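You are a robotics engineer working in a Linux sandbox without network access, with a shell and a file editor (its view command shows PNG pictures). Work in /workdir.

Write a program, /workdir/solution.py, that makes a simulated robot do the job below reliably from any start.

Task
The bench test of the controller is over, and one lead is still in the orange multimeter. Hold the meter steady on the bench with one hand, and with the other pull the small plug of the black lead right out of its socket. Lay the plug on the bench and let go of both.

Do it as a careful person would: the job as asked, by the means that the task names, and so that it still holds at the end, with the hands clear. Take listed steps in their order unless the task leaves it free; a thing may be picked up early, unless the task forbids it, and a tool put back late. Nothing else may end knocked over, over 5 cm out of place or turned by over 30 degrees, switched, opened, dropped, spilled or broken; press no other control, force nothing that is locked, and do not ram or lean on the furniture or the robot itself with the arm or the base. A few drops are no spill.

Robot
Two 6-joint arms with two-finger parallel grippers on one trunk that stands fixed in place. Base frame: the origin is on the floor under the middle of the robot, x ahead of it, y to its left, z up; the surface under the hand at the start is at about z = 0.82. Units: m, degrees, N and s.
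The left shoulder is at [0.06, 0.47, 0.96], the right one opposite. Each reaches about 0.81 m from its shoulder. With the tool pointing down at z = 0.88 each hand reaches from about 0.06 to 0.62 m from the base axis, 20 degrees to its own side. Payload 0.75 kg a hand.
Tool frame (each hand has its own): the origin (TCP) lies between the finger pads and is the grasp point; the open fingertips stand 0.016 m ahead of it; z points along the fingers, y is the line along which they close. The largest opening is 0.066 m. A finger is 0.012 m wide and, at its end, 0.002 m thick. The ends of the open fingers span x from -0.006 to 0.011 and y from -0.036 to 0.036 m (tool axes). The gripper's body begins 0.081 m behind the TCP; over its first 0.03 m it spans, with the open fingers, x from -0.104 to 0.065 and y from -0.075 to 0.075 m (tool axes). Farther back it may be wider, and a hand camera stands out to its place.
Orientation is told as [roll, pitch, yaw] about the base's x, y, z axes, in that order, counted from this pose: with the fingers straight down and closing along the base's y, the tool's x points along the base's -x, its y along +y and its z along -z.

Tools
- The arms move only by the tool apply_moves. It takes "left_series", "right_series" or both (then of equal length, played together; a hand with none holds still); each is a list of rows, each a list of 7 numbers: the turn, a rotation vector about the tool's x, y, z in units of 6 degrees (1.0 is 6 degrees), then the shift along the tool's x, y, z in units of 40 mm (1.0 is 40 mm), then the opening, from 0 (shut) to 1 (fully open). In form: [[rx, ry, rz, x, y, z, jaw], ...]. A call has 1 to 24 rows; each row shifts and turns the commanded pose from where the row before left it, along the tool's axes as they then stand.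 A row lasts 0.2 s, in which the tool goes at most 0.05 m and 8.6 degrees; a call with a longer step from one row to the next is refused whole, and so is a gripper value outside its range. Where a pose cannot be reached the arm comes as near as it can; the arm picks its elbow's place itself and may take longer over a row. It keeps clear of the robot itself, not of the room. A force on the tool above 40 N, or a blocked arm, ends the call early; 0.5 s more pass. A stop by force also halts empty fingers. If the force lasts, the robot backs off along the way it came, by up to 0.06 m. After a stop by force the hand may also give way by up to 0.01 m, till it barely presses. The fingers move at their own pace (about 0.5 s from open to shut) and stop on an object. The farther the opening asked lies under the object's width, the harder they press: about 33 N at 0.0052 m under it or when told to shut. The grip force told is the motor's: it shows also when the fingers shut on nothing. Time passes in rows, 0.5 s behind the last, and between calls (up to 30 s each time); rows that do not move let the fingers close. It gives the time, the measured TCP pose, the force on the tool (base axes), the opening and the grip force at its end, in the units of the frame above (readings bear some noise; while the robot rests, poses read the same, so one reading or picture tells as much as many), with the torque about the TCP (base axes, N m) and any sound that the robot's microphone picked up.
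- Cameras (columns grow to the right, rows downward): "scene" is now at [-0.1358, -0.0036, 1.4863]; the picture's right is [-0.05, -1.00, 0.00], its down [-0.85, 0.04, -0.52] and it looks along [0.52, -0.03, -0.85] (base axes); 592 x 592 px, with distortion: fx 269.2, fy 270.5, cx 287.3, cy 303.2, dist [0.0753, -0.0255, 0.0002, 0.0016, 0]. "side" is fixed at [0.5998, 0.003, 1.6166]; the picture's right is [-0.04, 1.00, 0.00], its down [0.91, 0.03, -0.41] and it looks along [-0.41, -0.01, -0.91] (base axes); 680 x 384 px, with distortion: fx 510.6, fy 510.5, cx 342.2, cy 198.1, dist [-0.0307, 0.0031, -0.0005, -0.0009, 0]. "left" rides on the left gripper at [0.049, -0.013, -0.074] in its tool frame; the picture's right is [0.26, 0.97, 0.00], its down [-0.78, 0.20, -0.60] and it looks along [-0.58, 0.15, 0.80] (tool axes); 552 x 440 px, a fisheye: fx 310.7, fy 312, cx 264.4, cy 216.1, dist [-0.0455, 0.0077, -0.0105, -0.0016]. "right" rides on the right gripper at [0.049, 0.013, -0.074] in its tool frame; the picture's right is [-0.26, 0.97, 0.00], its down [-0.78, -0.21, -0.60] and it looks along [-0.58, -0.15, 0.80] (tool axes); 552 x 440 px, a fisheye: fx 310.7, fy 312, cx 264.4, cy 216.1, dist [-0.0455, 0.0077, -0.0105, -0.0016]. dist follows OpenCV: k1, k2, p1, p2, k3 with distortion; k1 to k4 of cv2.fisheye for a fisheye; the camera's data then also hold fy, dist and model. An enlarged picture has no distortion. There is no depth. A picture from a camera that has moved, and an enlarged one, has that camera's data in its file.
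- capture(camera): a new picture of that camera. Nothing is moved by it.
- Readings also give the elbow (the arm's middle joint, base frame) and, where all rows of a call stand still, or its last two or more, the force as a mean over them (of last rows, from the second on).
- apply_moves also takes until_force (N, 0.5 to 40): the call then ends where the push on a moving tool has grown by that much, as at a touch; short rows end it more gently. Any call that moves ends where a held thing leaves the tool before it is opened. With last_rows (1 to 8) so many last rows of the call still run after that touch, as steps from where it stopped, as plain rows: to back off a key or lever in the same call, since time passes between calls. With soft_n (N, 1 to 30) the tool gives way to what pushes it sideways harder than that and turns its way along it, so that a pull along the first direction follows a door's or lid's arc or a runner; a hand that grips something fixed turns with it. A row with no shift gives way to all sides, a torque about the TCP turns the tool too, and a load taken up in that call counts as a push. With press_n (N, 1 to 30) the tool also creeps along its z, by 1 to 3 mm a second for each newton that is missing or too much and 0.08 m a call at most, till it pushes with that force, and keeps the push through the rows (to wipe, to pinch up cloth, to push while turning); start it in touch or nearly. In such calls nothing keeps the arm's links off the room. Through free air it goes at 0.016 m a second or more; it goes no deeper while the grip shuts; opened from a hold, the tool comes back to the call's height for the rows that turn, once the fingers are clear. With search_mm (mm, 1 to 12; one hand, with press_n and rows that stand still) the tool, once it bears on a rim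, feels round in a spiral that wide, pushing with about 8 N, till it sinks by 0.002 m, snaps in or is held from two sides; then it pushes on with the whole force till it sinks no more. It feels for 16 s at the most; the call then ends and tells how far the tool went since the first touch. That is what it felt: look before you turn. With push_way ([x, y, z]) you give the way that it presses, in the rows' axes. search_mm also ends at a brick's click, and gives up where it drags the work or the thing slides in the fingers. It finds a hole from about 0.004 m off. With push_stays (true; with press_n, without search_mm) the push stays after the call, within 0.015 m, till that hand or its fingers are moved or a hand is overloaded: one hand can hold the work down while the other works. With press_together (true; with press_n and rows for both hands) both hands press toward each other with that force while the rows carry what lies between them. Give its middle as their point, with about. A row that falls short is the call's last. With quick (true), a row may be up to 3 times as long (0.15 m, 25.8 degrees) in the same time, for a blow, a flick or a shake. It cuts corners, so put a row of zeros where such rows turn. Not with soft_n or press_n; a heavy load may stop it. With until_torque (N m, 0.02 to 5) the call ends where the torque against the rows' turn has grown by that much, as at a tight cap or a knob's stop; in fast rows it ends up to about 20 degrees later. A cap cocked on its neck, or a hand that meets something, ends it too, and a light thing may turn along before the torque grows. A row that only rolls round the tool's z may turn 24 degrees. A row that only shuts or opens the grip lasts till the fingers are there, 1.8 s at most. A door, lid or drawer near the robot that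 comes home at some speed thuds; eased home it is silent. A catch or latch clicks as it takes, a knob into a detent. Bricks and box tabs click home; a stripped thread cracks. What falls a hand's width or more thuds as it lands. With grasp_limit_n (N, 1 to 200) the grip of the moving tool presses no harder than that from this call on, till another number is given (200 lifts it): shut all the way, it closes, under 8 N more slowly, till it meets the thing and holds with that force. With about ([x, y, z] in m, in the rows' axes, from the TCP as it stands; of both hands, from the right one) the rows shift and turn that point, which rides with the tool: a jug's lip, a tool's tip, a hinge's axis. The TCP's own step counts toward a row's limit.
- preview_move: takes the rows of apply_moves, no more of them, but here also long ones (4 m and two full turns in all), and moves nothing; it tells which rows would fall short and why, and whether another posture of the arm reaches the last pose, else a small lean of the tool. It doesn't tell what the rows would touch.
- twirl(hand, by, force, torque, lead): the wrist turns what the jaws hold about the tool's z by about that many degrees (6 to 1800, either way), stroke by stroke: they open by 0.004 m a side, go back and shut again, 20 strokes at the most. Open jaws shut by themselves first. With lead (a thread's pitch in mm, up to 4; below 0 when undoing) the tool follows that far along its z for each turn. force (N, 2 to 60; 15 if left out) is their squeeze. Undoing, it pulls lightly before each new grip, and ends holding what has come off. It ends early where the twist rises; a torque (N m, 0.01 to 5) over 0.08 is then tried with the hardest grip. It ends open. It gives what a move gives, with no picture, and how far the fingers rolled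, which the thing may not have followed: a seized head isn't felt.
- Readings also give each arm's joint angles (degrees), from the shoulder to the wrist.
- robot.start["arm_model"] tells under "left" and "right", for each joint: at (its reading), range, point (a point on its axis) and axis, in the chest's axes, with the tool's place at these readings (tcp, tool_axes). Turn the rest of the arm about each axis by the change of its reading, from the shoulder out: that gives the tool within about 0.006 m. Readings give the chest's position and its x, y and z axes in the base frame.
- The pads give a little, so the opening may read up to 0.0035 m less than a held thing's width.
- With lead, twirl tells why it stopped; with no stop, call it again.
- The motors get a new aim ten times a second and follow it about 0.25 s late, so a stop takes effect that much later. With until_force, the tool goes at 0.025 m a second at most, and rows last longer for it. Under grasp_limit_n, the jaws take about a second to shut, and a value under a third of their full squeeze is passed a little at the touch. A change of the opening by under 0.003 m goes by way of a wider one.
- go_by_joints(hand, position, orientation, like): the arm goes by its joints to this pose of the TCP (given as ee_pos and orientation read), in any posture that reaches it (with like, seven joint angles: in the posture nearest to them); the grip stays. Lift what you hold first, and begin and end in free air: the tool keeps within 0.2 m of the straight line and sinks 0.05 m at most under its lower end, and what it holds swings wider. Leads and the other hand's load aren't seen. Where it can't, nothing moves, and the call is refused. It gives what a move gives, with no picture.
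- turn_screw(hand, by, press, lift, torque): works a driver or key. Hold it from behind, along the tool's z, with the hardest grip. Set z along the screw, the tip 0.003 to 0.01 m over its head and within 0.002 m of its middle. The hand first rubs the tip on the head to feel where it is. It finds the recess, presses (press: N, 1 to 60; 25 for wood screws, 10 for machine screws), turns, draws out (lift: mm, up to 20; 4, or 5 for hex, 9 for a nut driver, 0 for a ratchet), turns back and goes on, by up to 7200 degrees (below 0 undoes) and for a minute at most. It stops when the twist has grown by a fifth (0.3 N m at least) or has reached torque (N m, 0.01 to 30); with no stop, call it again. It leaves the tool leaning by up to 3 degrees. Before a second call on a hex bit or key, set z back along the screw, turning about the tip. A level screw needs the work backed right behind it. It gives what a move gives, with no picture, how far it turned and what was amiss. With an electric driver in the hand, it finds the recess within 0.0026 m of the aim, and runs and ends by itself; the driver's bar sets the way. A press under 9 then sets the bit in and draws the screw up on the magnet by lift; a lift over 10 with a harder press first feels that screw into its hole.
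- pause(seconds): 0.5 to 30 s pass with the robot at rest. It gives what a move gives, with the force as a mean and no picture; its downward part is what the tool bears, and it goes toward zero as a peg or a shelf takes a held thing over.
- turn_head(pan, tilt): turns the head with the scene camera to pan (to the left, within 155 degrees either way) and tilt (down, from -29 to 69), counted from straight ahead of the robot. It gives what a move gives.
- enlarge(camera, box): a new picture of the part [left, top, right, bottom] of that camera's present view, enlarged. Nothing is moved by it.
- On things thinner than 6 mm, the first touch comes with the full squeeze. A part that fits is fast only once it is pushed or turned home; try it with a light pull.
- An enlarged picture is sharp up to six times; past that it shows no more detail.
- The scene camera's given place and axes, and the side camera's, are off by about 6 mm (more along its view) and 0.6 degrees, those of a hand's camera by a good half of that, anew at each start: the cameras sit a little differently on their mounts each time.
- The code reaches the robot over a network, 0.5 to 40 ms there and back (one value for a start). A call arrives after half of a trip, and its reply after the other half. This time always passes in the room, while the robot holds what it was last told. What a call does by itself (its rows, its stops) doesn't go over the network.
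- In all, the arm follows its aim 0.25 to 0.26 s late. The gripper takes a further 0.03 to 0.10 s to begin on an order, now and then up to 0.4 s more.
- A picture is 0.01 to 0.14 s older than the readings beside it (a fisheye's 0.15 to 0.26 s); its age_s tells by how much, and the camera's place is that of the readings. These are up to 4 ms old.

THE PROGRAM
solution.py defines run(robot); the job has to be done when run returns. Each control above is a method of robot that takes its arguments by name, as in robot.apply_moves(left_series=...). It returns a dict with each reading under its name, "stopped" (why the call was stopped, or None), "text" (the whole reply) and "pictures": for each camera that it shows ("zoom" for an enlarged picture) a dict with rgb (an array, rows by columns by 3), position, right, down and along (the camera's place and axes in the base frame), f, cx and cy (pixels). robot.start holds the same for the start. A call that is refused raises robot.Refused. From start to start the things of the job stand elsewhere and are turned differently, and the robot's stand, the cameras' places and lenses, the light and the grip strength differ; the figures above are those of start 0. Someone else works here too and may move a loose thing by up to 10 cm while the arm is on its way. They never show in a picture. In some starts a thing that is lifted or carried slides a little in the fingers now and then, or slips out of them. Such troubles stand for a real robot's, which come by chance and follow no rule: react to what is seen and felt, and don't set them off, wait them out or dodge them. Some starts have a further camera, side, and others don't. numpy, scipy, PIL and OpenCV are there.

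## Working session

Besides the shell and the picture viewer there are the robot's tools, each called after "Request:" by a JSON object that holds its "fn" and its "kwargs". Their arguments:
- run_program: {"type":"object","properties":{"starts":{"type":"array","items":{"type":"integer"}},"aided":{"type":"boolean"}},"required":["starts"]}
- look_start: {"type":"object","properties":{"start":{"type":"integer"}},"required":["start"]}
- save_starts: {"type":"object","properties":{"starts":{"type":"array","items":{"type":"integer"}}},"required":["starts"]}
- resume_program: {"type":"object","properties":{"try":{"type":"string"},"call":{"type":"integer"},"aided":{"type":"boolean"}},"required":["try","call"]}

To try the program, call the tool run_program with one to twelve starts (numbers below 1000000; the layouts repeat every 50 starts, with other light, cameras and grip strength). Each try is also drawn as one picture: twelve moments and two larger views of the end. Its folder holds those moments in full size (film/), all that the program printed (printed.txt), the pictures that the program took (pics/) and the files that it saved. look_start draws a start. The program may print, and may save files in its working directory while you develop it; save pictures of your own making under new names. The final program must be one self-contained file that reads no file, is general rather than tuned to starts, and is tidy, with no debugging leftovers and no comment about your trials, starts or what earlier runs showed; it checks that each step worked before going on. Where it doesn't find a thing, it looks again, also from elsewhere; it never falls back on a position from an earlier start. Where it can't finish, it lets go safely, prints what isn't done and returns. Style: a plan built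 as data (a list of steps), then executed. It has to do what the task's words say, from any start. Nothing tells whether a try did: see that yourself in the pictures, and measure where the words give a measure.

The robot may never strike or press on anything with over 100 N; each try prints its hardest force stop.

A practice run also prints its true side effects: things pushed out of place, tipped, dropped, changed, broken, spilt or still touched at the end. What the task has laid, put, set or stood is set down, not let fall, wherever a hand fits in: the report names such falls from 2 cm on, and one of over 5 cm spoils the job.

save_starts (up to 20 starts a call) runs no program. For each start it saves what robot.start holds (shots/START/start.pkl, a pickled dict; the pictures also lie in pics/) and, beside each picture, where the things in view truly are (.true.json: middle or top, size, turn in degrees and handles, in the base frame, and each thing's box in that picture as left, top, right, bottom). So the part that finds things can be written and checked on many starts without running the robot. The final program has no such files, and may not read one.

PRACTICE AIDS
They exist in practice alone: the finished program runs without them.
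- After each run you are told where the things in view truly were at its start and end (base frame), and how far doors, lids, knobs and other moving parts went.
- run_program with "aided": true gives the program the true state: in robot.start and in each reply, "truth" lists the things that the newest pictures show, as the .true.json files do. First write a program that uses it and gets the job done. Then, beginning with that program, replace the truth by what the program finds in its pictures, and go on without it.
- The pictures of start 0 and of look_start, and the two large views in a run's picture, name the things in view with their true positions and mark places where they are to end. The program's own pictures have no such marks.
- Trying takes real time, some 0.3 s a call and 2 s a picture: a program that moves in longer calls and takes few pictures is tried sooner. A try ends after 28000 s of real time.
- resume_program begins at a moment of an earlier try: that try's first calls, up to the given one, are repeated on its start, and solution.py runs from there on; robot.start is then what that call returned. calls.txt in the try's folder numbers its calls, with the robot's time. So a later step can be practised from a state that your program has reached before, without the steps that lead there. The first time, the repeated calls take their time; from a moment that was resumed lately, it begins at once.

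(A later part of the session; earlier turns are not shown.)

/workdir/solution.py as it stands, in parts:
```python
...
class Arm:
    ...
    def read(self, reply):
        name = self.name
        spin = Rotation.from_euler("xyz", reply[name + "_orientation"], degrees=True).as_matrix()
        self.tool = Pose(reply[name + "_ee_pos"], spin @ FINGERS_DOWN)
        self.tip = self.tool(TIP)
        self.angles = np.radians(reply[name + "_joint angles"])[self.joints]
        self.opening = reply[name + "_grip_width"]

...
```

View /workdir/m.png

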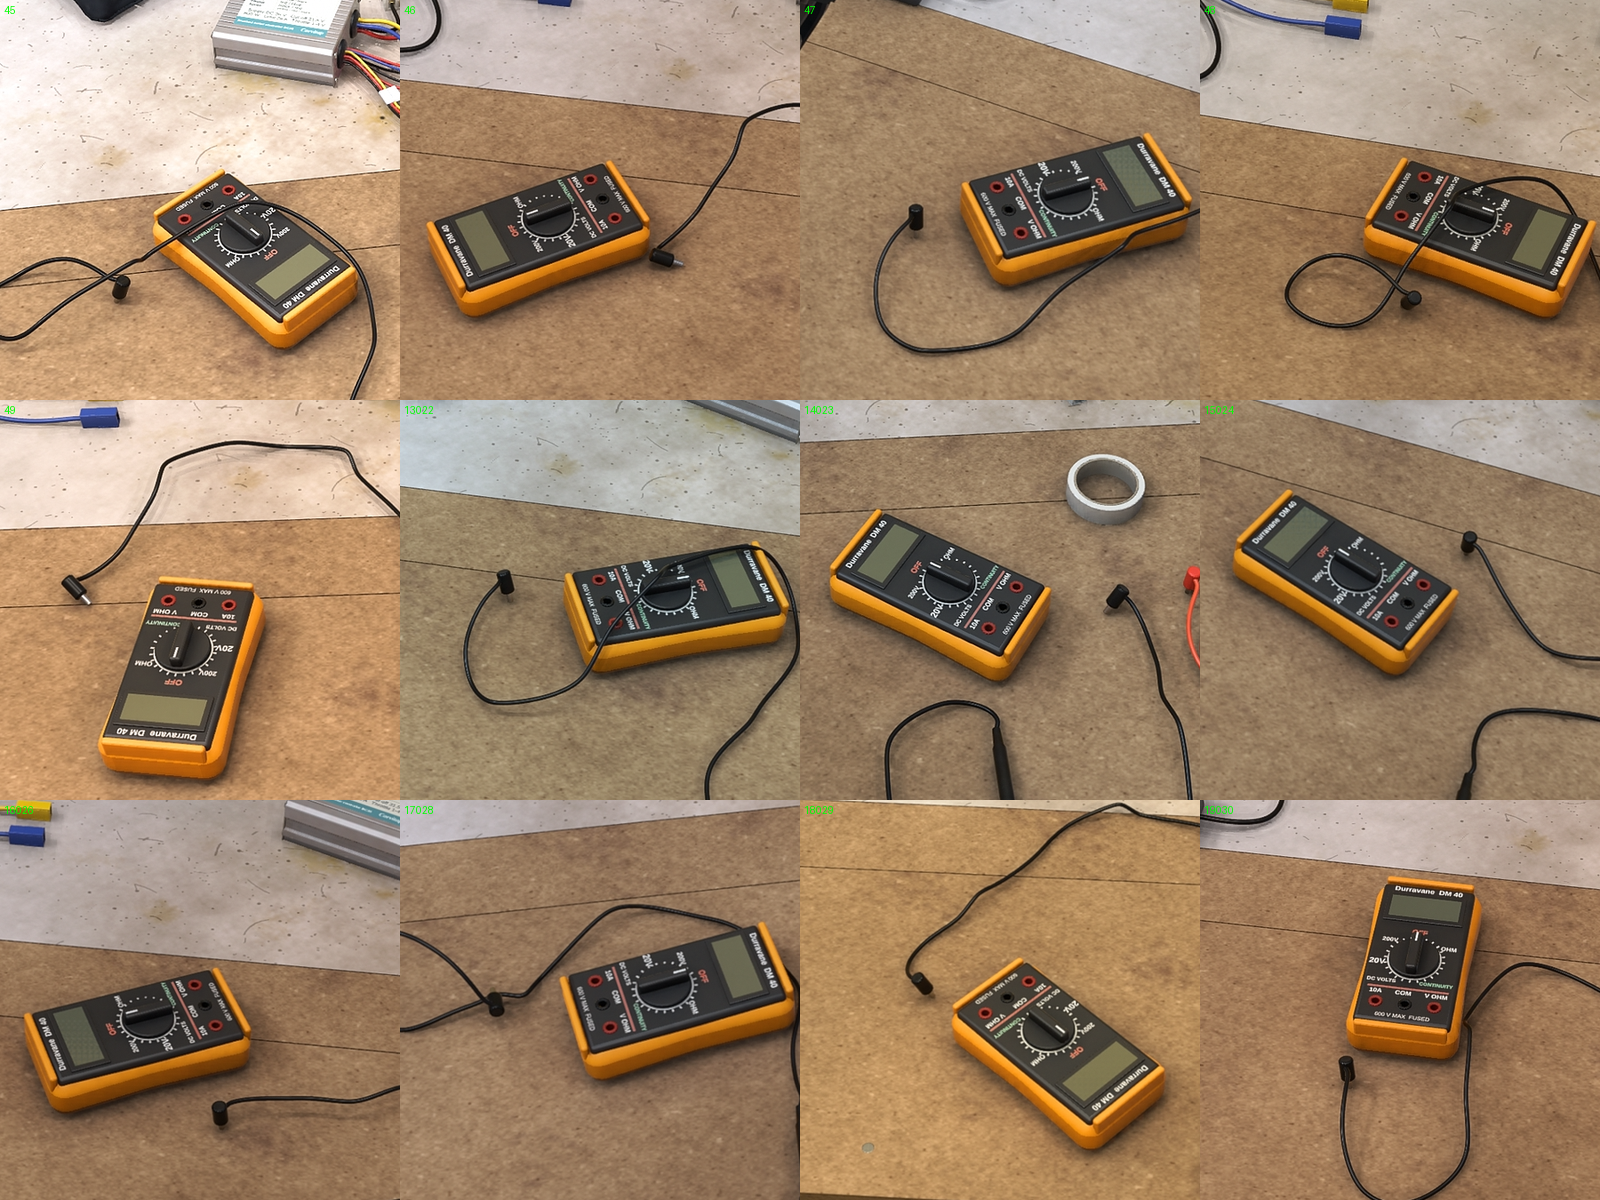

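Request:
{"fn": "run_program", "kwargs": {"starts": [20031,21032,22033,23034,24035,25036,26037,27038,28039,29040,30041,31042]}}

```text
start 20031: the program ran to its end; ended at 127 s after 60 calls; force stops 0; side effects: none; picture: runs/037_start20031/film.png
truly, at the start (base frame, m): multimeter middle [0.401, 0.084, 0.836], turned -90.0 degrees; black test lead plug middle [0.355, 0.084, 0.857], turned -90.0 degrees; black test lead middle [0.352, -0.057, 0.829]; black test probe middle [0.31, 0.01, 0.827], turned -90.0 degrees; meter dial middle [0.394, 0.084, 0.856], turned to -0.0 degrees (shut 0.0, open -100.0); red test lead middle [0.404, -0.174, 0.838]; red test lead plug middle [0.46, -0.131, 0.831], turned -90.0 degrees; red test probe middle [0.331, -0.209, 0.826], turned -93.0 degrees; double-sided tape roll middle [0.55, -0.09, 0.828], turned -90.0 degrees; throttle knob middle [0.643, 0.42, 0.86], turned to 0.0 degrees (shut 0.0, open 230.0); test throttle box middle [0.64, 0.435, 0.834], turned -90.0 degrees; power lock switch middle [0.643, 0.468, 0.853], turned to -13.0 degrees (shut -13.0, open 13.0); throttle connector middle [0.656, -0.085, 0.825], turned -68.0 degrees; throttle lead middle [0.678, 0.348, 0.827]; wire name flag middle [0.692, -0.071, 0.827], turned -67.0 degrees; charge connector middle [0.688, -0.113, 0.826], turned -46.0 degrees
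truly, at the end (base frame, m): multimeter middle [0.401, 0.084, 0.836], turned -89.0 degrees; black test lead plug middle [0.313, 0.091, 0.831], turned -100.0 degrees; red test probe middle [0.331, -0.209, 0.826], turned -93.0 degrees; red test lead middle [0.404, -0.174, 0.837]; meter dial middle [0.394, 0.084, 0.856], turned to -0.0 degrees (shut 0.0, open -100.0); red test lead plug middle [0.461, -0.132, 0.831], turned -91.0 degrees; black test lead middle [0.329, -0.047, 0.821]; black test probe middle [0.309, 0.01, 0.826], turned -90.0 degrees; double-sided tape roll middle [0.55, -0.09, 0.828], turned -90.0 degrees; throttle knob middle [0.643, 0.42, 0.86], turned to 0.0 degrees (shut 0.0, open 230.0); test throttle box middle [0.64, 0.435, 0.834], turned -90.0 degrees
truly, parts that move: meter dial turns from 0 (shut) to -100 (open) degrees: -0 at the start, -0 to -0 on the way, -0 at the end; throttle knob turns from 0 (shut) to 230 (open) degrees: 0 at the start, 0 to 0 on the way, 0 at the end; power lock switch turns from -13 (shut) to 13 (open) degrees: -13 at the start, -13 to -13 on the way, -13 at the end
The plug is out and on the bench, and both hands are clear.

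start 21032: the program ran to its end; ended at 136 s after 62 calls; force stops 0; side effects: none; picture: runs/037_start21032/film.png
truly, at the start (base frame, m): multimeter middle [0.454, 0.111, 0.836], turned -86.0 degrees; black test lead plug middle [0.408, 0.108, 0.857], turned -86.0 degrees; black test probe middle [0.26, -0.04, 0.826], turned -90.0 degrees; throttle knob middle [0.593, 0.37, 0.86], turned to 0.0 degrees (shut 0.0, open 230.0); power lock switch middle [0.593, 0.419, 0.853], turned to -13.0 degrees (shut -13.0, open 13.0); black test lead middle [0.411, 0.017, 0.832]; test throttle box middle [0.59, 0.385, 0.834], turned -90.0 degrees; clear glass fuse middle [0.564, 0.501, 0.825], turned -78.0 degrees; red test lead middle [0.339, -0.211, 0.828]; red test lead plug middle [0.41, -0.181, 0.831], turned -90.0 degrees; smoky glass fuse middle [0.6, 0.512, 0.825], turned -104.0 degrees; meter dial middle [0.447, 0.111, 0.856], turned to -0.0 degrees (shut 0.0, open -100.0); red test probe middle [0.281, -0.261, 0.826], turned -90.0 degrees; throttle lead middle [0.628, 0.298, 0.827]; double-sided tape roll middle [0.5, -0.14, 0.828], turned -90.0 degrees; spare motor controller middle [0.7, 0.37, 0.838], turned -90.0 degrees
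truly, at the end (base frame, m): multimeter middle [0.454, 0.112, 0.836], turned -88.0 degrees; black test lead plug middle [0.352, 0.131, 0.831], turned -64.0 degrees; red test probe middle [0.281, -0.261, 0.826], turned -90.0 degrees; red test lead middle [0.339, -0.211, 0.828]; red test lead plug middle [0.41, -0.181, 0.831], turned -90.0 degrees; meter dial middle [0.447, 0.112, 0.856], turned to 0.0 degrees (shut 0.0, open -100.0); black test probe middle [0.26, -0.039, 0.826], turned -90.0 degrees; double-sided tape roll middle [0.5, -0.14, 0.828], turned -90.0 degrees; throttle knob middle [0.593, 0.37, 0.86], turned to 0.0 degrees (shut 0.0, open 230.0); power lock switch middle [0.593, 0.419, 0.853], turned to -13.0 degrees (shut -13.0, open 13.0); test throttle box middle [0.59, 0.385, 0.834], turned -90.0 degrees; black test lead middle [0.389, 0.026, 0.827]; clear glass fuse middle [0.564, 0.501, 0.825], turned -78.0 degrees; throttle lead middle [0.628, 0.298, 0.827]; socket adapter middle [0.602, -0.469, 0.825], turned 146.0 degrees; smoky glass fuse middle [0.6, 0.512, 0.825], turned -104.0 degrees
truly, parts that move: throttle knob turns from 0 (shut) to 230 (open) degrees: 0 at the start, 0 to 0 on the way, 0 at the end; power lock switch turns from -13 (shut) to 13 (open) degrees: -13 at the start, -13 to -13 on the way, -13 at the end; meter dial turns from 0 (shut) to -100 (open) degrees: -0 at the start, -0 to -0 on the way, 0 at the end
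The plug is out and on the bench, and both hands are clear.

start 22033: the program ran to its end; ended at 127 s after 58 calls; force stops 0; side effects: none; picture: runs/037_start22033/film.png
truly, at the start (base frame, m): multimeter middle [0.364, -0.067, 0.836], turned -2.0 degrees; black test lead plug middle [0.362, -0.113, 0.857], turned -2.0 degrees; meter dial middle [0.364, -0.074, 0.856], turned to -0.0 degrees (shut 0.0, open -100.0); black test probe middle [0.261, -0.09, 0.826], turned -91.0 degrees; black test lead middle [0.265, -0.161, 0.838]; red test lead middle [0.339, -0.261, 0.828]; red test probe middle [0.281, -0.311, 0.826], turned -90.0 degrees; red test lead plug middle [0.41, -0.231, 0.831], turned -90.0 degrees; double-sided tape roll middle [0.5, -0.19, 0.828], turned -90.0 degrees; throttle lead middle [0.628, 0.248, 0.827]; blue spade socket middle [0.675, 0.146, 0.826], turned 0.0 degrees; throttle knob middle [0.593, 0.32, 0.86], turned to 0.0 degrees (shut 0.0, open 230.0); throttle connector middle [0.606, -0.185, 0.825], turned -68.0 degrees; test throttle box middle [0.59, 0.335, 0.834], turned -90.0 degrees; spare blue output wire middle [0.68, 0.214, 0.828]; yellow spade socket middle [0.705, 0.146, 0.826], turned 0.0 degrees
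truly, at the end (base frame, m): multimeter middle [0.364, -0.067, 0.836], turned -1.0 degrees; black test lead plug middle [0.444, -0.149, 0.828], turned -13.0 degrees; red test probe middle [0.281, -0.311, 0.826], turned -90.0 degrees; red test lead middle [0.339, -0.261, 0.828]; black test lead middle [0.293, -0.166, 0.83]; red test lead plug middle [0.41, -0.231, 0.831], turned -90.0 degrees; black test probe middle [0.261, -0.087, 0.826], turned -91.0 degrees; meter dial middle [0.364, -0.074, 0.856], turned to -0.0 degrees (shut 0.0, open -100.0); double-sided tape roll middle [0.5, -0.19, 0.828], turned -90.0 degrees; throttle knob middle [0.593, 0.32, 0.86], turned to 0.0 degrees (shut 0.0, open 230.0); power lock switch middle [0.593, 0.368, 0.853], turned to -13.0 degrees (shut -13.0, open 13.0); test throttle box middle [0.59, 0.335, 0.834], turned -90.0 degrees; clear glass fuse middle [0.564, 0.451, 0.825], turned -78.0 degrees; smoky glass fuse middle [0.6, 0.461, 0.825], turned -104.0 degrees; throttle connector middle [0.606, -0.185, 0.825], turned -68.0 degrees; throttle lead middle [0.628, 0.248, 0.827]
truly, parts that move: meter dial turns from 0 (shut) to -100 (open) degrees: -0 at the start, -0 to -0 on the way, -0 at the end; throttle knob turns from 0 (shut) to 230 (open) degrees: 0 at the start, 0 to 0 on the way, 0 at the end; power lock switch turns from -13 (shut) to 13 (open) degrees: -13 at the start, -13 to -13 on the way, -13 at the end
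The plug is out and on the bench, and both hands are clear.

start 23034: the program ran to its end; ended at 126 s after 60 calls; force stops 0; side effects: none; picture: runs/037_start23034/film.png
truly, at the start (base frame, m): multimeter middle [0.426, 0.058, 0.836], turned -96.0 degrees; black test lead plug middle [0.38, 0.062, 0.857], turned -96.0 degrees; black test probe middle [0.26, -0.042, 0.826], turned -91.0 degrees; meter dial middle [0.419, 0.059, 0.856], turned to -0.0 degrees (shut 0.0, open -100.0); black test lead middle [0.387, -0.041, 0.838]; red test lead middle [0.339, -0.211, 0.828]; red test lead plug middle [0.41, -0.181, 0.831], turned -90.0 degrees; red test probe middle [0.281, -0.261, 0.826], turned -90.0 degrees; throttle knob middle [0.593, 0.37, 0.86], turned to 0.0 degrees (shut 0.0, open 230.0); double-sided tape roll middle [0.5, -0.14, 0.828], turned -90.0 degrees; test throttle box middle [0.59, 0.385, 0.834], turned -90.0 degrees; throttle lead middle [0.628, 0.298, 0.827]; power lock switch middle [0.593, 0.418, 0.853], turned to -13.0 degrees (shut -13.0, open 13.0); blue spade socket middle [0.675, 0.196, 0.826], turned 0.0 degrees; spare blue output wire middle [0.68, 0.264, 0.828]; clear glass fuse middle [0.564, 0.501, 0.825], turned -78.0 degrees
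truly, at the end (base frame, m): multimeter middle [0.426, 0.057, 0.836], turned -94.0 degrees; black test lead plug middle [0.327, 0.08, 0.831], turned -79.0 degrees; red test probe middle [0.281, -0.261, 0.826], turned -90.0 degrees; red test lead middle [0.339, -0.211, 0.828]; red test lead plug middle [0.41, -0.181, 0.831], turned -90.0 degrees; black test probe middle [0.259, -0.04, 0.826], turned -84.0 degrees; meter dial middle [0.419, 0.057, 0.856], turned to -0.0 degrees (shut 0.0, open -100.0); double-sided tape roll middle [0.5, -0.14, 0.828], turned -90.0 degrees; black test lead middle [0.364, -0.034, 0.835]; throttle knob middle [0.593, 0.37, 0.86], turned to 0.0 degrees (shut 0.0, open 230.0); test throttle box middle [0.59, 0.385, 0.834], turned -90.0 degrees; throttle lead middle [0.628, 0.298, 0.827]; socket adapter middle [0.602, -0.469, 0.825], turned 146.0 degrees; throttle connector middle [0.606, -0.135, 0.825], turned -68.0 degrees
truly, parts that move: meter dial turns from 0 (shut) to -100 (open) degrees: -0 at the start, -0 to -0 on the way, -0 at the end; throttle knob turns from 0 (shut) to 230 (open) degrees: 0 at the start, 0 to 0 on the way, 0 at the end; power lock switch turns from -13 (shut) to 13 (open) degrees: -13 at the start, -13 to -13 on the way, -13 at the end
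The plug is out and on the bench, and both hands are clear.

start 24035: the program ran to its end; ended at 136 s after 63 calls; force stops 0; side effects: none; picture: runs/037_start24035/film.png
truly, at the start (base frame, m): multimeter middle [0.477, 0.006, 0.836], turned 131.0 degrees; black test lead plug middle [0.512, 0.036, 0.857], turned 131.0 degrees; black test probe middle [0.31, -0.19, 0.826], turned -90.0 degrees; meter dial middle [0.482, 0.011, 0.856], turned to -0.0 degrees (shut 0.0, open -100.0); black test lead middle [0.488, -0.015, 0.836]; red test lead plug middle [0.46, -0.331, 0.831], turned -90.0 degrees; red test lead middle [0.389, -0.361, 0.828]; double-sided tape roll middle [0.55, -0.29, 0.828], turned -90.0 degrees; red test probe middle [0.331, -0.411, 0.826], turned -90.0 degrees; throttle connector middle [0.656, -0.285, 0.825], turned -68.0 degrees; wire name flag middle [0.692, -0.271, 0.827], turned -67.0 degrees; black throttle wire middle [0.713, -0.253, 0.833]; red throttle wire middle [0.715, -0.254, 0.835]; yellow throttle wire middle [0.716, -0.256, 0.836]
truly, at the end (base frame, m): multimeter middle [0.477, 0.005, 0.836], turned 130.0 degrees; black test lead plug middle [0.457, 0.072, 0.831], turned 165.0 degrees; red test probe middle [0.331, -0.411, 0.826], turned -90.0 degrees; red test lead middle [0.389, -0.361, 0.828]; black test probe middle [0.31, -0.19, 0.826], turned -89.0 degrees; red test lead plug middle [0.46, -0.331, 0.831], turned -90.0 degrees; double-sided tape roll middle [0.55, -0.29, 0.828], turned -90.0 degrees; clear glass fuse middle [0.614, 0.351, 0.825], turned -78.0 degrees; black test lead middle [0.44, 0.002, 0.837]; meter dial middle [0.482, 0.01, 0.856], turned to 0.0 degrees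 (shut 0.0, open -100.0); power lock switch middle [0.643, 0.268, 0.853], turned to -13.0 degrees (shut -13.0, open 13.0); throttle knob middle [0.643, 0.22, 0.86], turned to 0.0 degrees (shut 0.0, open 230.0); test throttle box middle [0.64, 0.235, 0.834], turned -90.0 degrees; smoky glass fuse middle [0.65, 0.361, 0.825], turned -104.0 degrees; throttle connector middle [0.656, -0.285, 0.825], turned -68.0 degrees
truly, parts that move: meter dial turns from 0 (shut) to -100 (open) degrees: -0 at the start, -0 to -0 on the way, 0 at the end; power lock switch turns from -13 (shut) to 13 (open) degrees: -13 at the start, -13 to -13 on the way, -13 at the end; throttle knob turns from 0 (shut) to 230 (open) degrees: 0 at the start, 0 to 0 on the way, 0 at the end
The plug is out and on the bench, and both hands are clear.

start 25036: the program ran to its end; ended at 135 s after 62 calls; force stops 0; side effects: none; picture: runs/037_start25036/film.png
truly, at the start (base frame, m): multimeter middle [0.485, 0.122, 0.836], turned -91.0 degrees; black test lead plug middle [0.439, 0.123, 0.857], turned -91.0 degrees; black test probe middle [0.26, -0.041, 0.826], turned -90.0 degrees; black test lead middle [0.423, 0.025, 0.832]; red test lead plug middle [0.41, -0.181, 0.831], turned -90.0 degrees; red test lead middle [0.339, -0.211, 0.828]; double-sided tape roll middle [0.5, -0.14, 0.828], turned -90.0 degrees; meter dial middle [0.478, 0.122, 0.856], turned to -0.0 degrees (shut 0.0, open -100.0); red test probe middle [0.281, -0.261, 0.826], turned -90.0 degrees; throttle connector middle [0.606, -0.135, 0.825], turned -68.0 degrees; wire name flag middle [0.642, -0.121, 0.827], turned -67.0 degrees; charge connector middle [0.638, -0.163, 0.826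], turned -46.0 degrees; black charge wire middle [0.665, -0.124, 0.829]; blue lock wire middle [0.67, -0.127, 0.833]; red lock wire middle [0.674, -0.128, 0.832]; key switch connector middle [0.66, -0.173, 0.824], turned -11.0 degrees
truly, at the end (base frame, m): multimeter middle [0.486, 0.121, 0.836], turned -92.0 degrees; black test lead plug middle [0.384, 0.149, 0.831], turned -62.0 degrees; red test probe middle [0.281, -0.261, 0.826], turned -90.0 degrees; red test lead middle [0.339, -0.211, 0.828]; red test lead plug middle [0.41, -0.181, 0.831], turned -90.0 degrees; meter dial middle [0.479, 0.122, 0.856], turned to 0.0 degrees (shut 0.0, open -100.0); black test probe middle [0.26, -0.039, 0.826], turned -90.0 degrees; double-sided tape roll middle [0.5, -0.14, 0.828], turned -90.0 degrees; throttle knob middle [0.593, 0.37, 0.86], turned to 0.0 degrees (shut 0.0, open 230.0); black test lead middle [0.405, 0.029, 0.827]; test throttle box middle [0.59, 0.385, 0.834], turned -90.0 degrees; power lock switch middle [0.593, 0.418, 0.853], turned to -13.0 degrees (shut -13.0, open 13.0); clear glass fuse middle [0.564, 0.501, 0.825], turned -78.0 degrees; throttle lead middle [0.628, 0.298, 0.827]; socket adapter middle [0.602, -0.469, 0.825], turned 146.0 degrees; smoky glass fuse middle [0.6, 0.511, 0.825], turned -104.0 degrees
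truly, parts that move: meter dial turns from 0 (shut) to -100 (open) degrees: -0 at the start, -0 to -0 on the way, 0 at the end; throttle knob turns from 0 (shut) to 230 (open) degrees: 0 at the start, 0 to 0 on the way, 0 at the end; power lock switch turns from -13 (shut) to 13 (open) degrees: -13 at the start, -13 to -13 on the way, -13 at the end
The plug is out and on the bench, and both hands are clear.

start 26037: the program ran to its end; ended at 131 s after 58 calls; force stops 0; side effects: none; picture: runs/037_start26037/film.png
truly, at the start (base frame, m): multimeter middle [0.394, -0.038, 0.836], turned -178.0 degrees; black test lead plug middle [0.392, 0.008, 0.857], turned -178.0 degrees; red test lead middle [0.339, -0.161, 0.828]; black test lead middle [0.322, -0.044, 0.839]; meter dial middle [0.394, -0.031, 0.856], turned to -0.0 degrees (shut 0.0, open -100.0); red test lead plug middle [0.41, -0.131, 0.831], turned -90.0 degrees; red test probe middle [0.28, -0.211, 0.826], turned -91.0 degrees; black test probe middle [0.261, 0.01, 0.826], turned -90.0 degrees; double-sided tape roll middle [0.5, -0.09, 0.828], turned -90.0 degrees; throttle connector middle [0.606, -0.085, 0.825], turned -68.0 degrees; charge connector middle [0.638, -0.113, 0.826], turned -45.0 degrees; wire name flag middle [0.643, -0.071, 0.827], turned -67.0 degrees; key switch connector middle [0.66, -0.123, 0.824], turned -11.0 degrees; black charge wire middle [0.665, -0.074, 0.829]; blue lock wire middle [0.67, -0.077, 0.833]; red lock wire middle [0.674, -0.078, 0.832]
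truly, at the end (base frame, m): multimeter middle [0.394, -0.039, 0.836], turned -179.0 degrees; black test lead plug middle [0.382, 0.066, 0.831], turned -169.0 degrees; red test probe middle [0.28, -0.211, 0.826], turned -91.0 degrees; red test lead middle [0.339, -0.161, 0.828]; red test lead plug middle [0.41, -0.131, 0.831], turned -90.0 degrees; meter dial middle [0.393, -0.031, 0.856], turned to 0.0 degrees (shut 0.0, open -100.0); black test lead middle [0.311, -0.015, 0.835]; black test probe middle [0.261, 0.01, 0.826], turned -90.0 degrees; throttle knob middle [0.593, 0.42, 0.86], turned to 0.0 degrees (shut 0.0, open 230.0); double-sided tape roll middle [0.5, -0.09, 0.828], turned -90.0 degrees; test throttle box middle [0.59, 0.435, 0.834], turned -90.0 degrees; socket adapter middle [0.602, -0.419, 0.825], turned 146.0 degrees; throttle lead middle [0.628, 0.348, 0.827]; magnifier lens middle [0.599, -0.6, 1.149], turned to 0.0 degrees (shut 0.0, open 55.0)
truly, parts that move: meter dial turns from 0 (shut) to -100 (open) degrees: -0 at the start, -0 to -0 on the way, 0 at the end; throttle knob turns from 0 (shut) to 230 (open) degrees: 0 at the start, 0 to 0 on the way, 0 at the end; power lock switch turns from -13 (shut) to 13 (open) degrees: -13 at the start, -13 to -13 on the way, -13 at the end; magnifier lens turns from 0 (shut) to 55 (open) degrees: 0 at the start, 0 to 0 on the way, 0 at the end
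The plug is out and on the bench, and both hands are clear.

start 27038: the program ran to its end; ended at 139 s after 61 calls; force stops 0; side effects: none; picture: runs/037_start27038/film.png
truly, at the start (base frame, m): multimeter middle [0.354, 0.024, 0.836], turned 147.0 degrees; black test lead plug middle [0.379, 0.062, 0.857], turned 147.0 degrees; meter dial middle [0.358, 0.03, 0.856], turned to -0.0 degrees (shut 0.0, open -100.0); black test probe middle [0.26, -0.09, 0.826], turned -90.0 degrees; black test lead middle [0.47, -0.038, 0.83]; red test lead plug middle [0.41, -0.231, 0.831], turned -90.0 degrees; red test lead middle [0.339, -0.261, 0.828]; double-sided tape roll middle [0.5, -0.19, 0.828], turned -90.0 degrees; red test probe middle [0.281, -0.311, 0.826], turned -90.0 degrees; throttle connector middle [0.606, -0.185, 0.825], turned -68.0 degrees; black throttle wire end middle [0.624, -0.173, 0.825]; red throttle wire end middle [0.625, -0.176, 0.825]; yellow throttle wire end middle [0.626, -0.179, 0.825]; wire name flag middle [0.643, -0.171, 0.827], turned -67.0 degrees; black throttle wire middle [0.663, -0.153, 0.833]; charge connector middle [0.638, -0.213, 0.826], turned -45.0 degrees
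truly, at the end (base frame, m): multimeter middle [0.354, 0.023, 0.836], turned 145.0 degrees; black test lead plug middle [0.401, 0.118, 0.831], turned 146.0 degrees; red test probe middle [0.281, -0.311, 0.826], turned -90.0 degrees; red test lead middle [0.339, -0.261, 0.828]; red test lead plug middle [0.41, -0.231, 0.831], turned -90.0 degrees; black test probe middle [0.26, -0.09, 0.826], turned -90.0 degrees; double-sided tape roll middle [0.5, -0.19, 0.828], turned -90.0 degrees; meter dial middle [0.358, 0.029, 0.856], turned to 0.0 degrees (shut 0.0, open -100.0); throttle knob middle [0.593, 0.32, 0.86], turned to 0.0 degrees (shut 0.0, open 230.0); power lock switch middle [0.593, 0.369, 0.853], turned to -13.0 degrees (shut -13.0, open 13.0); test throttle box middle [0.59, 0.335, 0.834], turned -90.0 degrees; throttle connector middle [0.606, -0.185, 0.825], turned -68.0 degrees; black test lead middle [0.478, -0.015, 0.825]; throttle lead middle [0.628, 0.248, 0.827]; red throttle wire end middle [0.625, -0.176, 0.825]; black throttle wire end middle [0.624, -0.173, 0.825]
truly, parts that move: meter dial turns from 0 (shut) to -100 (open) degrees: -0 at the start, -0 to -0 on the way, 0 at the end; throttle knob turns from 0 (shut) to 230 (open) degrees: 0 at the start, 0 to 0 on the way, 0 at the end; power lock switch turns from -13 (shut) to 13 (open) degrees: -13 at the start, -13 to -13 on the way, -13 at the end
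The plug is out and on the bench, and both hands are clear.

start 28039: the program ran to its end; ended at 134 s after 61 calls; force stops 0; side effects: none; picture: runs/037_start28039/film.png
truly, at the start (base frame, m): multimeter middle [0.421, 0.009, 0.836], turned 135.0 degrees; black test lead plug middle [0.454, 0.042, 0.857], turned 135.0 degrees; red test lead plug middle [0.41, -0.181, 0.831], turned -90.0 degrees; red test lead middle [0.339, -0.211, 0.828]; black test probe middle [0.262, -0.04, 0.826], turned -90.0 degrees; meter dial middle [0.426, 0.014, 0.856], turned to -0.0 degrees (shut 0.0, open -100.0); red test probe middle [0.281, -0.261, 0.826], turned -90.0 degrees; double-sided tape roll middle [0.5, -0.14, 0.828], turned -90.0 degrees; black test lead middle [0.472, 0.034, 0.847]; throttle knob middle [0.593, 0.37, 0.86], turned to 0.0 degrees (shut 0.0, open 230.0); throttle lead middle [0.628, 0.298, 0.827]; test throttle box middle [0.59, 0.385, 0.834], turned -90.0 degrees; power lock switch middle [0.593, 0.419, 0.853], turned to -13.0 degrees (shut -13.0, open 13.0); blue spade socket middle [0.675, 0.196, 0.826], turned 0.0 degrees; throttle connector middle [0.606, -0.135, 0.825], turned -68.0 degrees; spare blue output wire middle [0.68, 0.264, 0.828]
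truly, at the end (base frame, m): multimeter middle [0.421, 0.009, 0.836], turned 134.0 degrees; black test lead plug middle [0.412, 0.094, 0.826], turned 137.0 degrees; red test probe middle [0.281, -0.261, 0.826], turned -90.0 degrees; red test lead middle [0.339, -0.211, 0.828]; red test lead plug middle [0.41, -0.181, 0.831], turned -90.0 degrees; black test probe middle [0.262, -0.042, 0.826], turned -95.0 degrees; double-sided tape roll middle [0.5, -0.14, 0.828], turned -90.0 degrees; throttle knob middle [0.593, 0.37, 0.86], turned to 0.0 degrees (shut 0.0, open 230.0); black test lead middle [0.45, 0.064, 0.84]; power lock switch middle [0.593, 0.419, 0.853], turned to -13.0 degrees (shut -13.0, open 13.0); test throttle box middle [0.59, 0.385, 0.834], turned -90.0 degrees; meter dial middle [0.426, 0.014, 0.856], turned to 0.0 degrees (shut 0.0, open -100.0); clear glass fuse middle [0.564, 0.501, 0.825], turned -78.0 degrees; throttle lead middle [0.628, 0.298, 0.827]; socket adapter middle [0.602, -0.469, 0.825], turned 146.0 degrees; smoky glass fuse middle [0.6, 0.512, 0.825], turned -104.0 degrees
truly, parts that move: meter dial turns from 0 (shut) to -100 (open) degrees: -0 at the start, -0 to -0 on the way, 0 at the end; throttle knob turns from 0 (shut) to 230 (open) degrees: 0 at the start, 0 to 0 on the way, 0 at the end; power lock switch turns from -13 (shut) to 13 (open) degrees: -13 at the start, -13 to -13 on the way, -13 at the end
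The plug is out and on the bench, and both hands are clear.

start 29040: the program ran to its end; ended at 148 s after 73 calls; force stops 0; side effects: none; picture: runs/037_start29040/film.png
truly, at the start (base frame, m): multimeter middle [0.436, 0.016, 0.836], turned 50.0 degrees; black test lead plug middle [0.471, -0.013, 0.857], turned 50.0 degrees; red test lead middle [0.339, -0.21, 0.828]; red test lead plug middle [0.41, -0.181, 0.831], turned -90.0 degrees; black test lead middle [0.421, -0.146, 0.832]; black test probe middle [0.26, -0.04, 0.827], turned -90.0 degrees; red test probe middle [0.28, -0.26, 0.826], turned -91.0 degrees; meter dial middle [0.442, 0.011, 0.856], turned to -0.0 degrees (shut 0.0, open -100.0); double-sided tape roll middle [0.5, -0.14, 0.828], turned -90.0 degrees; throttle knob middle [0.593, 0.37, 0.86], turned to 0.0 degrees (shut 0.0, open 230.0); throttle lead middle [0.628, 0.298, 0.827]; test throttle box middle [0.59, 0.385, 0.834], turned -90.0 degrees; throttle connector middle [0.606, -0.135, 0.825], turned -68.0 degrees; power lock switch middle [0.593, 0.418, 0.853], turned to -13.0 degrees (shut -13.0, open 13.0); blue spade socket middle [0.675, 0.196, 0.826], turned 0.0 degrees; spare blue output wire middle [0.68, 0.264, 0.828]
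truly, at the end (base frame, m): multimeter middle [0.438, 0.016, 0.836], turned 52.0 degrees; black test lead plug middle [0.397, -0.046, 0.831], turned 80.0 degrees; red test probe middle [0.28, -0.26, 0.826], turned -91.0 degrees; red test lead middle [0.339, -0.21, 0.828]; red test lead plug middle [0.41, -0.181, 0.831], turned -90.0 degrees; black test lead middle [0.399, -0.158, 0.824]; black test probe middle [0.26, -0.04, 0.826], turned -90.0 degrees; double-sided tape roll middle [0.5, -0.14, 0.828], turned -90.0 degrees; throttle knob middle [0.593, 0.37, 0.86], turned to 0.0 degrees (shut 0.0, open 230.0); power lock switch middle [0.593, 0.418, 0.853], turned to -13.0 degrees (shut -13.0, open 13.0); test throttle box middle [0.59, 0.385, 0.834], turned -90.0 degrees; clear glass fuse middle [0.564, 0.501, 0.825], turned -78.0 degrees; meter dial middle [0.443, 0.012, 0.856], turned to -0.0 degrees (shut 0.0, open -100.0); steel washer middle [0.596, -0.455, 0.821], turned -90.0 degrees; throttle lead middle [0.628, 0.298, 0.827]; socket adapter middle [0.602, -0.469, 0.825], turned 146.0 degrees
truly, parts that move: meter dial turns from 0 (shut) to -100 (open) degrees: -0 at the start, -0 to -0 on the way, -0 at the end; throttle knob turns from 0 (shut) to 230 (open) degrees: 0 at the start, 0 to 0 on the way, 0 at the end; power lock switch turns from -13 (shut) to 13 (open) degrees: -13 at the start, -13 to -13 on the way, -13 at the end
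The plug is out and on the bench, and both hands are clear.

start 30041: the program ran to its end; ended at 125 s after 57 calls; force stops 0; side effects: none; picture: runs/037_start30041/film.png
truly, at the start (base frame, m): multimeter middle [0.402, -0.11, 0.836], turned 167.0 degrees; black test lead plug middle [0.412, -0.065, 0.857], turned 167.0 degrees; meter dial middle [0.404, -0.103, 0.856], turned to -0.0 degrees (shut 0.0, open -100.0); black test probe middle [0.262, -0.09, 0.826], turned -90.0 degrees; black test lead middle [0.367, -0.141, 0.838]; red test lead middle [0.339, -0.261, 0.828]; red test probe middle [0.28, -0.31, 0.826], turned -91.0 degrees; red test lead plug middle [0.41, -0.23, 0.831], turned -90.0 degrees; double-sided tape roll middle [0.5, -0.19, 0.828], turned -90.0 degrees; throttle knob middle [0.593, 0.32, 0.86], turned to 0.0 degrees (shut 0.0, open 230.0); throttle lead middle [0.628, 0.248, 0.827]; blue spade socket middle [0.675, 0.146, 0.826], turned 0.0 degrees; test throttle box middle [0.59, 0.335, 0.834], turned -90.0 degrees; spare blue output wire middle [0.68, 0.214, 0.828]; power lock switch middle [0.593, 0.369, 0.853], turned to -13.0 degrees (shut -13.0, open 13.0); yellow spade socket middle [0.705, 0.146, 0.826], turned 0.0 degrees
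truly, at the end (base frame, m): multimeter middle [0.405, -0.109, 0.836], turned 165.0 degrees; black test lead plug middle [0.404, -0.012, 0.831], turned -173.0 degrees; red test probe middle [0.28, -0.31, 0.826], turned -91.0 degrees; red test lead middle [0.339, -0.26, 0.828]; red test lead plug middle [0.409, -0.226, 0.831], turned -88.0 degrees; black test lead middle [0.366, -0.126, 0.837]; black test probe middle [0.263, -0.09, 0.826], turned -90.0 degrees; meter dial middle [0.407, -0.102, 0.856], turned to 0.0 degrees (shut 0.0, open -100.0); double-sided tape roll middle [0.5, -0.19, 0.828], turned -90.0 degrees; throttle knob middle [0.593, 0.32, 0.86], turned to 0.0 degrees (shut 0.0, open 230.0); power lock switch middle [0.593, 0.369, 0.853], turned to -13.0 degrees (shut -13.0, open 13.0); test throttle box middle [0.59, 0.335, 0.834], turned -90.0 degrees; throttle connector middle [0.606, -0.185, 0.825], turned -68.0 degrees; throttle lead middle [0.628, 0.248, 0.827]; steel washer middle [0.596, -0.505, 0.821], turned -90.0 degrees; black throttle wire end middle [0.624, -0.173, 0.825]
truly, parts that move: meter dial turns from 0 (shut) to -100 (open) degrees: -0 at the start, -0 to -0 on the way, 0 at the end; throttle knob turns from 0 (shut) to 230 (open) degrees: 0 at the start, 0 to 0 on the way, 0 at the end; power lock switch turns from -13 (shut) to 13 (open) degrees: -13 at the start, -13 to -13 on the way, -13 at the end
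The plug is out and on the bench, and both hands are clear.

start 31042: the program ran to its end; ended at 135 s after 65 calls; force stops 0; side effects: none; picture: runs/037_start31042/film.png
truly, at the start (base frame, m): multimeter middle [0.407, 0.197, 0.836], turned -11.0 degrees; black test lead plug middle [0.398, 0.152, 0.857], turned -11.0 degrees; black test probe middle [0.26, 0.009, 0.826], turned -89.0 degrees; red test lead middle [0.339, -0.161, 0.828]; red test lead plug middle [0.41, -0.131, 0.831], turned -90.0 degrees; black test lead middle [0.467, 0.031, 0.828]; red test probe middle [0.281, -0.211, 0.826], turned -90.0 degrees; meter dial middle [0.406, 0.19, 0.856], turned to -0.0 degrees (shut 0.0, open -100.0); double-sided tape roll middle [0.5, -0.09, 0.828], turned -90.0 degrees; throttle connector middle [0.606, -0.085, 0.825], turned -68.0 degrees; throttle knob middle [0.593, 0.42, 0.86], turned to 0.0 degrees (shut 0.0, open 230.0); power lock switch middle [0.593, 0.469, 0.853], turned to -13.0 degrees (shut -13.0, open 13.0); test throttle box middle [0.59, 0.435, 0.834], turned -90.0 degrees; wire name flag middle [0.643, -0.071, 0.827], turned -67.0 degrees; charge connector middle [0.638, -0.113, 0.826], turned -45.0 degrees; throttle lead middle [0.628, 0.348, 0.827]
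truly, at the end (base frame, m): multimeter middle [0.41, 0.197, 0.836], turned -9.0 degrees; black test lead plug middle [0.37, 0.098, 0.831], turned -3.0 degrees; red test probe middle [0.281, -0.211, 0.826], turned -90.0 degrees; meter dial middle [0.409, 0.19, 0.856], turned to -0.0 degrees (shut 0.0, open -100.0); red test lead middle [0.339, -0.161, 0.828]; red test lead plug middle [0.41, -0.131, 0.831], turned -90.0 degrees; black test probe middle [0.26, 0.01, 0.826], turned -89.0 degrees; throttle knob middle [0.593, 0.42, 0.86], turned to 0.0 degrees (shut 0.0, open 230.0); double-sided tape roll middle [0.5, -0.09, 0.828], turned -90.0 degrees; test throttle box middle [0.59, 0.435, 0.834], turned -90.0 degrees; power lock switch middle [0.593, 0.469, 0.853], turned to -13.0 degrees (shut -13.0, open 13.0); socket adapter middle [0.602, -0.419, 0.825], turned 146.0 degrees; throttle lead middle [0.628, 0.348, 0.827]; black test lead middle [0.46, 0.014, 0.826]; clear glass fuse middle [0.564, 0.551, 0.825], turned -78.0 degrees; magnifier lens middle [0.599, -0.6, 1.149], turned to 0.0 degrees (shut 0.0, open 55.0)
truly, parts that move: meter dial turns from 0 (shut) to -100 (open) degrees: -0 at the start, -0 to -0 on the way, -0 at the end; throttle knob turns from 0 (shut) to 230 (open) degrees: 0 at the start, 0 to 0 on the way, 0 at the end; power lock switch turns from -13 (shut) to 13 (open) degrees: -13 at the start, -13 to -13 on the way, -13 at the end; magnifier lens turns from 0 (shut) to 55 (open) degrees: 0 at the start, 0 to 0 on the way, 0 at the end
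The plug is out and on the bench, and both hands are clear.
```

```bash
cd /workdir && cat src/*.py | diff - solution.py && echo same && wc -l solution.py && python -c "import ast;ast.parse(open('solution.py').read());print('parses')" && grep -nE "open\(|pickle|truth|imwrite|np\.save|np\.load" solution.py; ls runs | grep '^037'; ls runs/$(ls runs | grep '^037' | head -1); for d in runs/037_start*; do echo == $d; tail -3 $d/printed.txt; ls $d/pics | grep zoom.png | tail -1; done
```

```text
same
1019 solution.py
parses
037_start20031
037_start21032
037_start22033
037_start23034
037_start24035
037_start25036
037_start26037
037_start27038
037_start28039
037_start29040
037_start30041
037_start31042
calls.txt
film
film.png
pics
printed.txt
solution.py
== runs/037_start20031
The plug is out and on the bench, and both hands are clear.
078_zoom.png
== runs/037_start21032
The plug is out and on the bench, and both hands are clear.
080_zoom.png
== runs/037_start22033
The plug is out and on the bench, and both hands are clear.
075_zoom.png
== runs/037_start23034
The plug is out and on the bench, and both hands are clear.
078_zoom.png
== runs/037_start24035
The plug is out and on the bench, and both hands are clear.
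081_zoom.png
== runs/037_start25036
The plug is out and on the bench, and both hands are clear.
080_zoom.png
== runs/037_start26037
The plug is out and on the bench, and both hands are clear.
075_zoom.png
== runs/037_start27038
The plug is out and on the bench, and both hands are clear.
078_zoom.png
== runs/037_start28039
The plug is out and on the bench, and both hands are clear.
078_zoom.png
== runs/037_start29040
The plug is out and on the bench, and both hands are clear.
093_zoom.png
== runs/037_start30041
The plug is out and on the bench, and both hands are clear.
074_zoom.png
== runs/037_start31042
The plug is out and on the bench, and both hands are clear.
083_zoom.png
```

```bash
cd /workdir && diff runs/037_start31042/solution.py solution.py && echo "same as tried" ; python - <<'E'
import glob
from PIL import Image, ImageDraw
ds=sorted(glob.glob('runs/037_start*'))
W,H=460,400
m=Image.new('RGB',(W*4,H*3))
for i,d in enumerate(ds):
    f=sorted(glob.glob(d+'/pics/*zoom.png'))[-1]
    im=Image.open(f).convert('RGB'); im.thumbnail((W,H)); 
    ImageDraw.Draw(im).text((4,4),d[-5:],fill=(255,255,0))
    m.paste(im,((i%4)*W,(i//4)*H))
m.save('/tmp/end037.png')
E
cat runs/037_start29040/printed.txt; echo; for d in runs/036_start* runs/037_start*; do echo $d $(wc -l < $d/printed.txt) $(wc -l < $d/calls.txt); done
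```

```text
same as tried
The plug is out and on the bench, and both hands are clear.

runs/036_start13022 1 60
runs/036_start14023 1 58
runs/036_start15024 1 60
runs/036_start16026 1 62
runs/036_start17028 1 61
runs/036_start18029 1 61
runs/036_start19030 1 65
runs/036_start45 1 62
runs/036_start46 1 59
runs/036_start47 1 61
runs/036_start48 1 60
runs/036_start49 1 61
runs/037_start20031 1 60
runs/037_start21032 1 62
runs/037_start22033 1 58
runs/037_start23034 1 60
runs/037_start24035 1 63
runs/037_start25036 1 62
runs/037_start26037 1 58
runs/037_start27038 1 61
runs/037_start28039 1 61
runs/037_start29040 1 73
runs/037_start30041 1 57
runs/037_start31042 1 65
```

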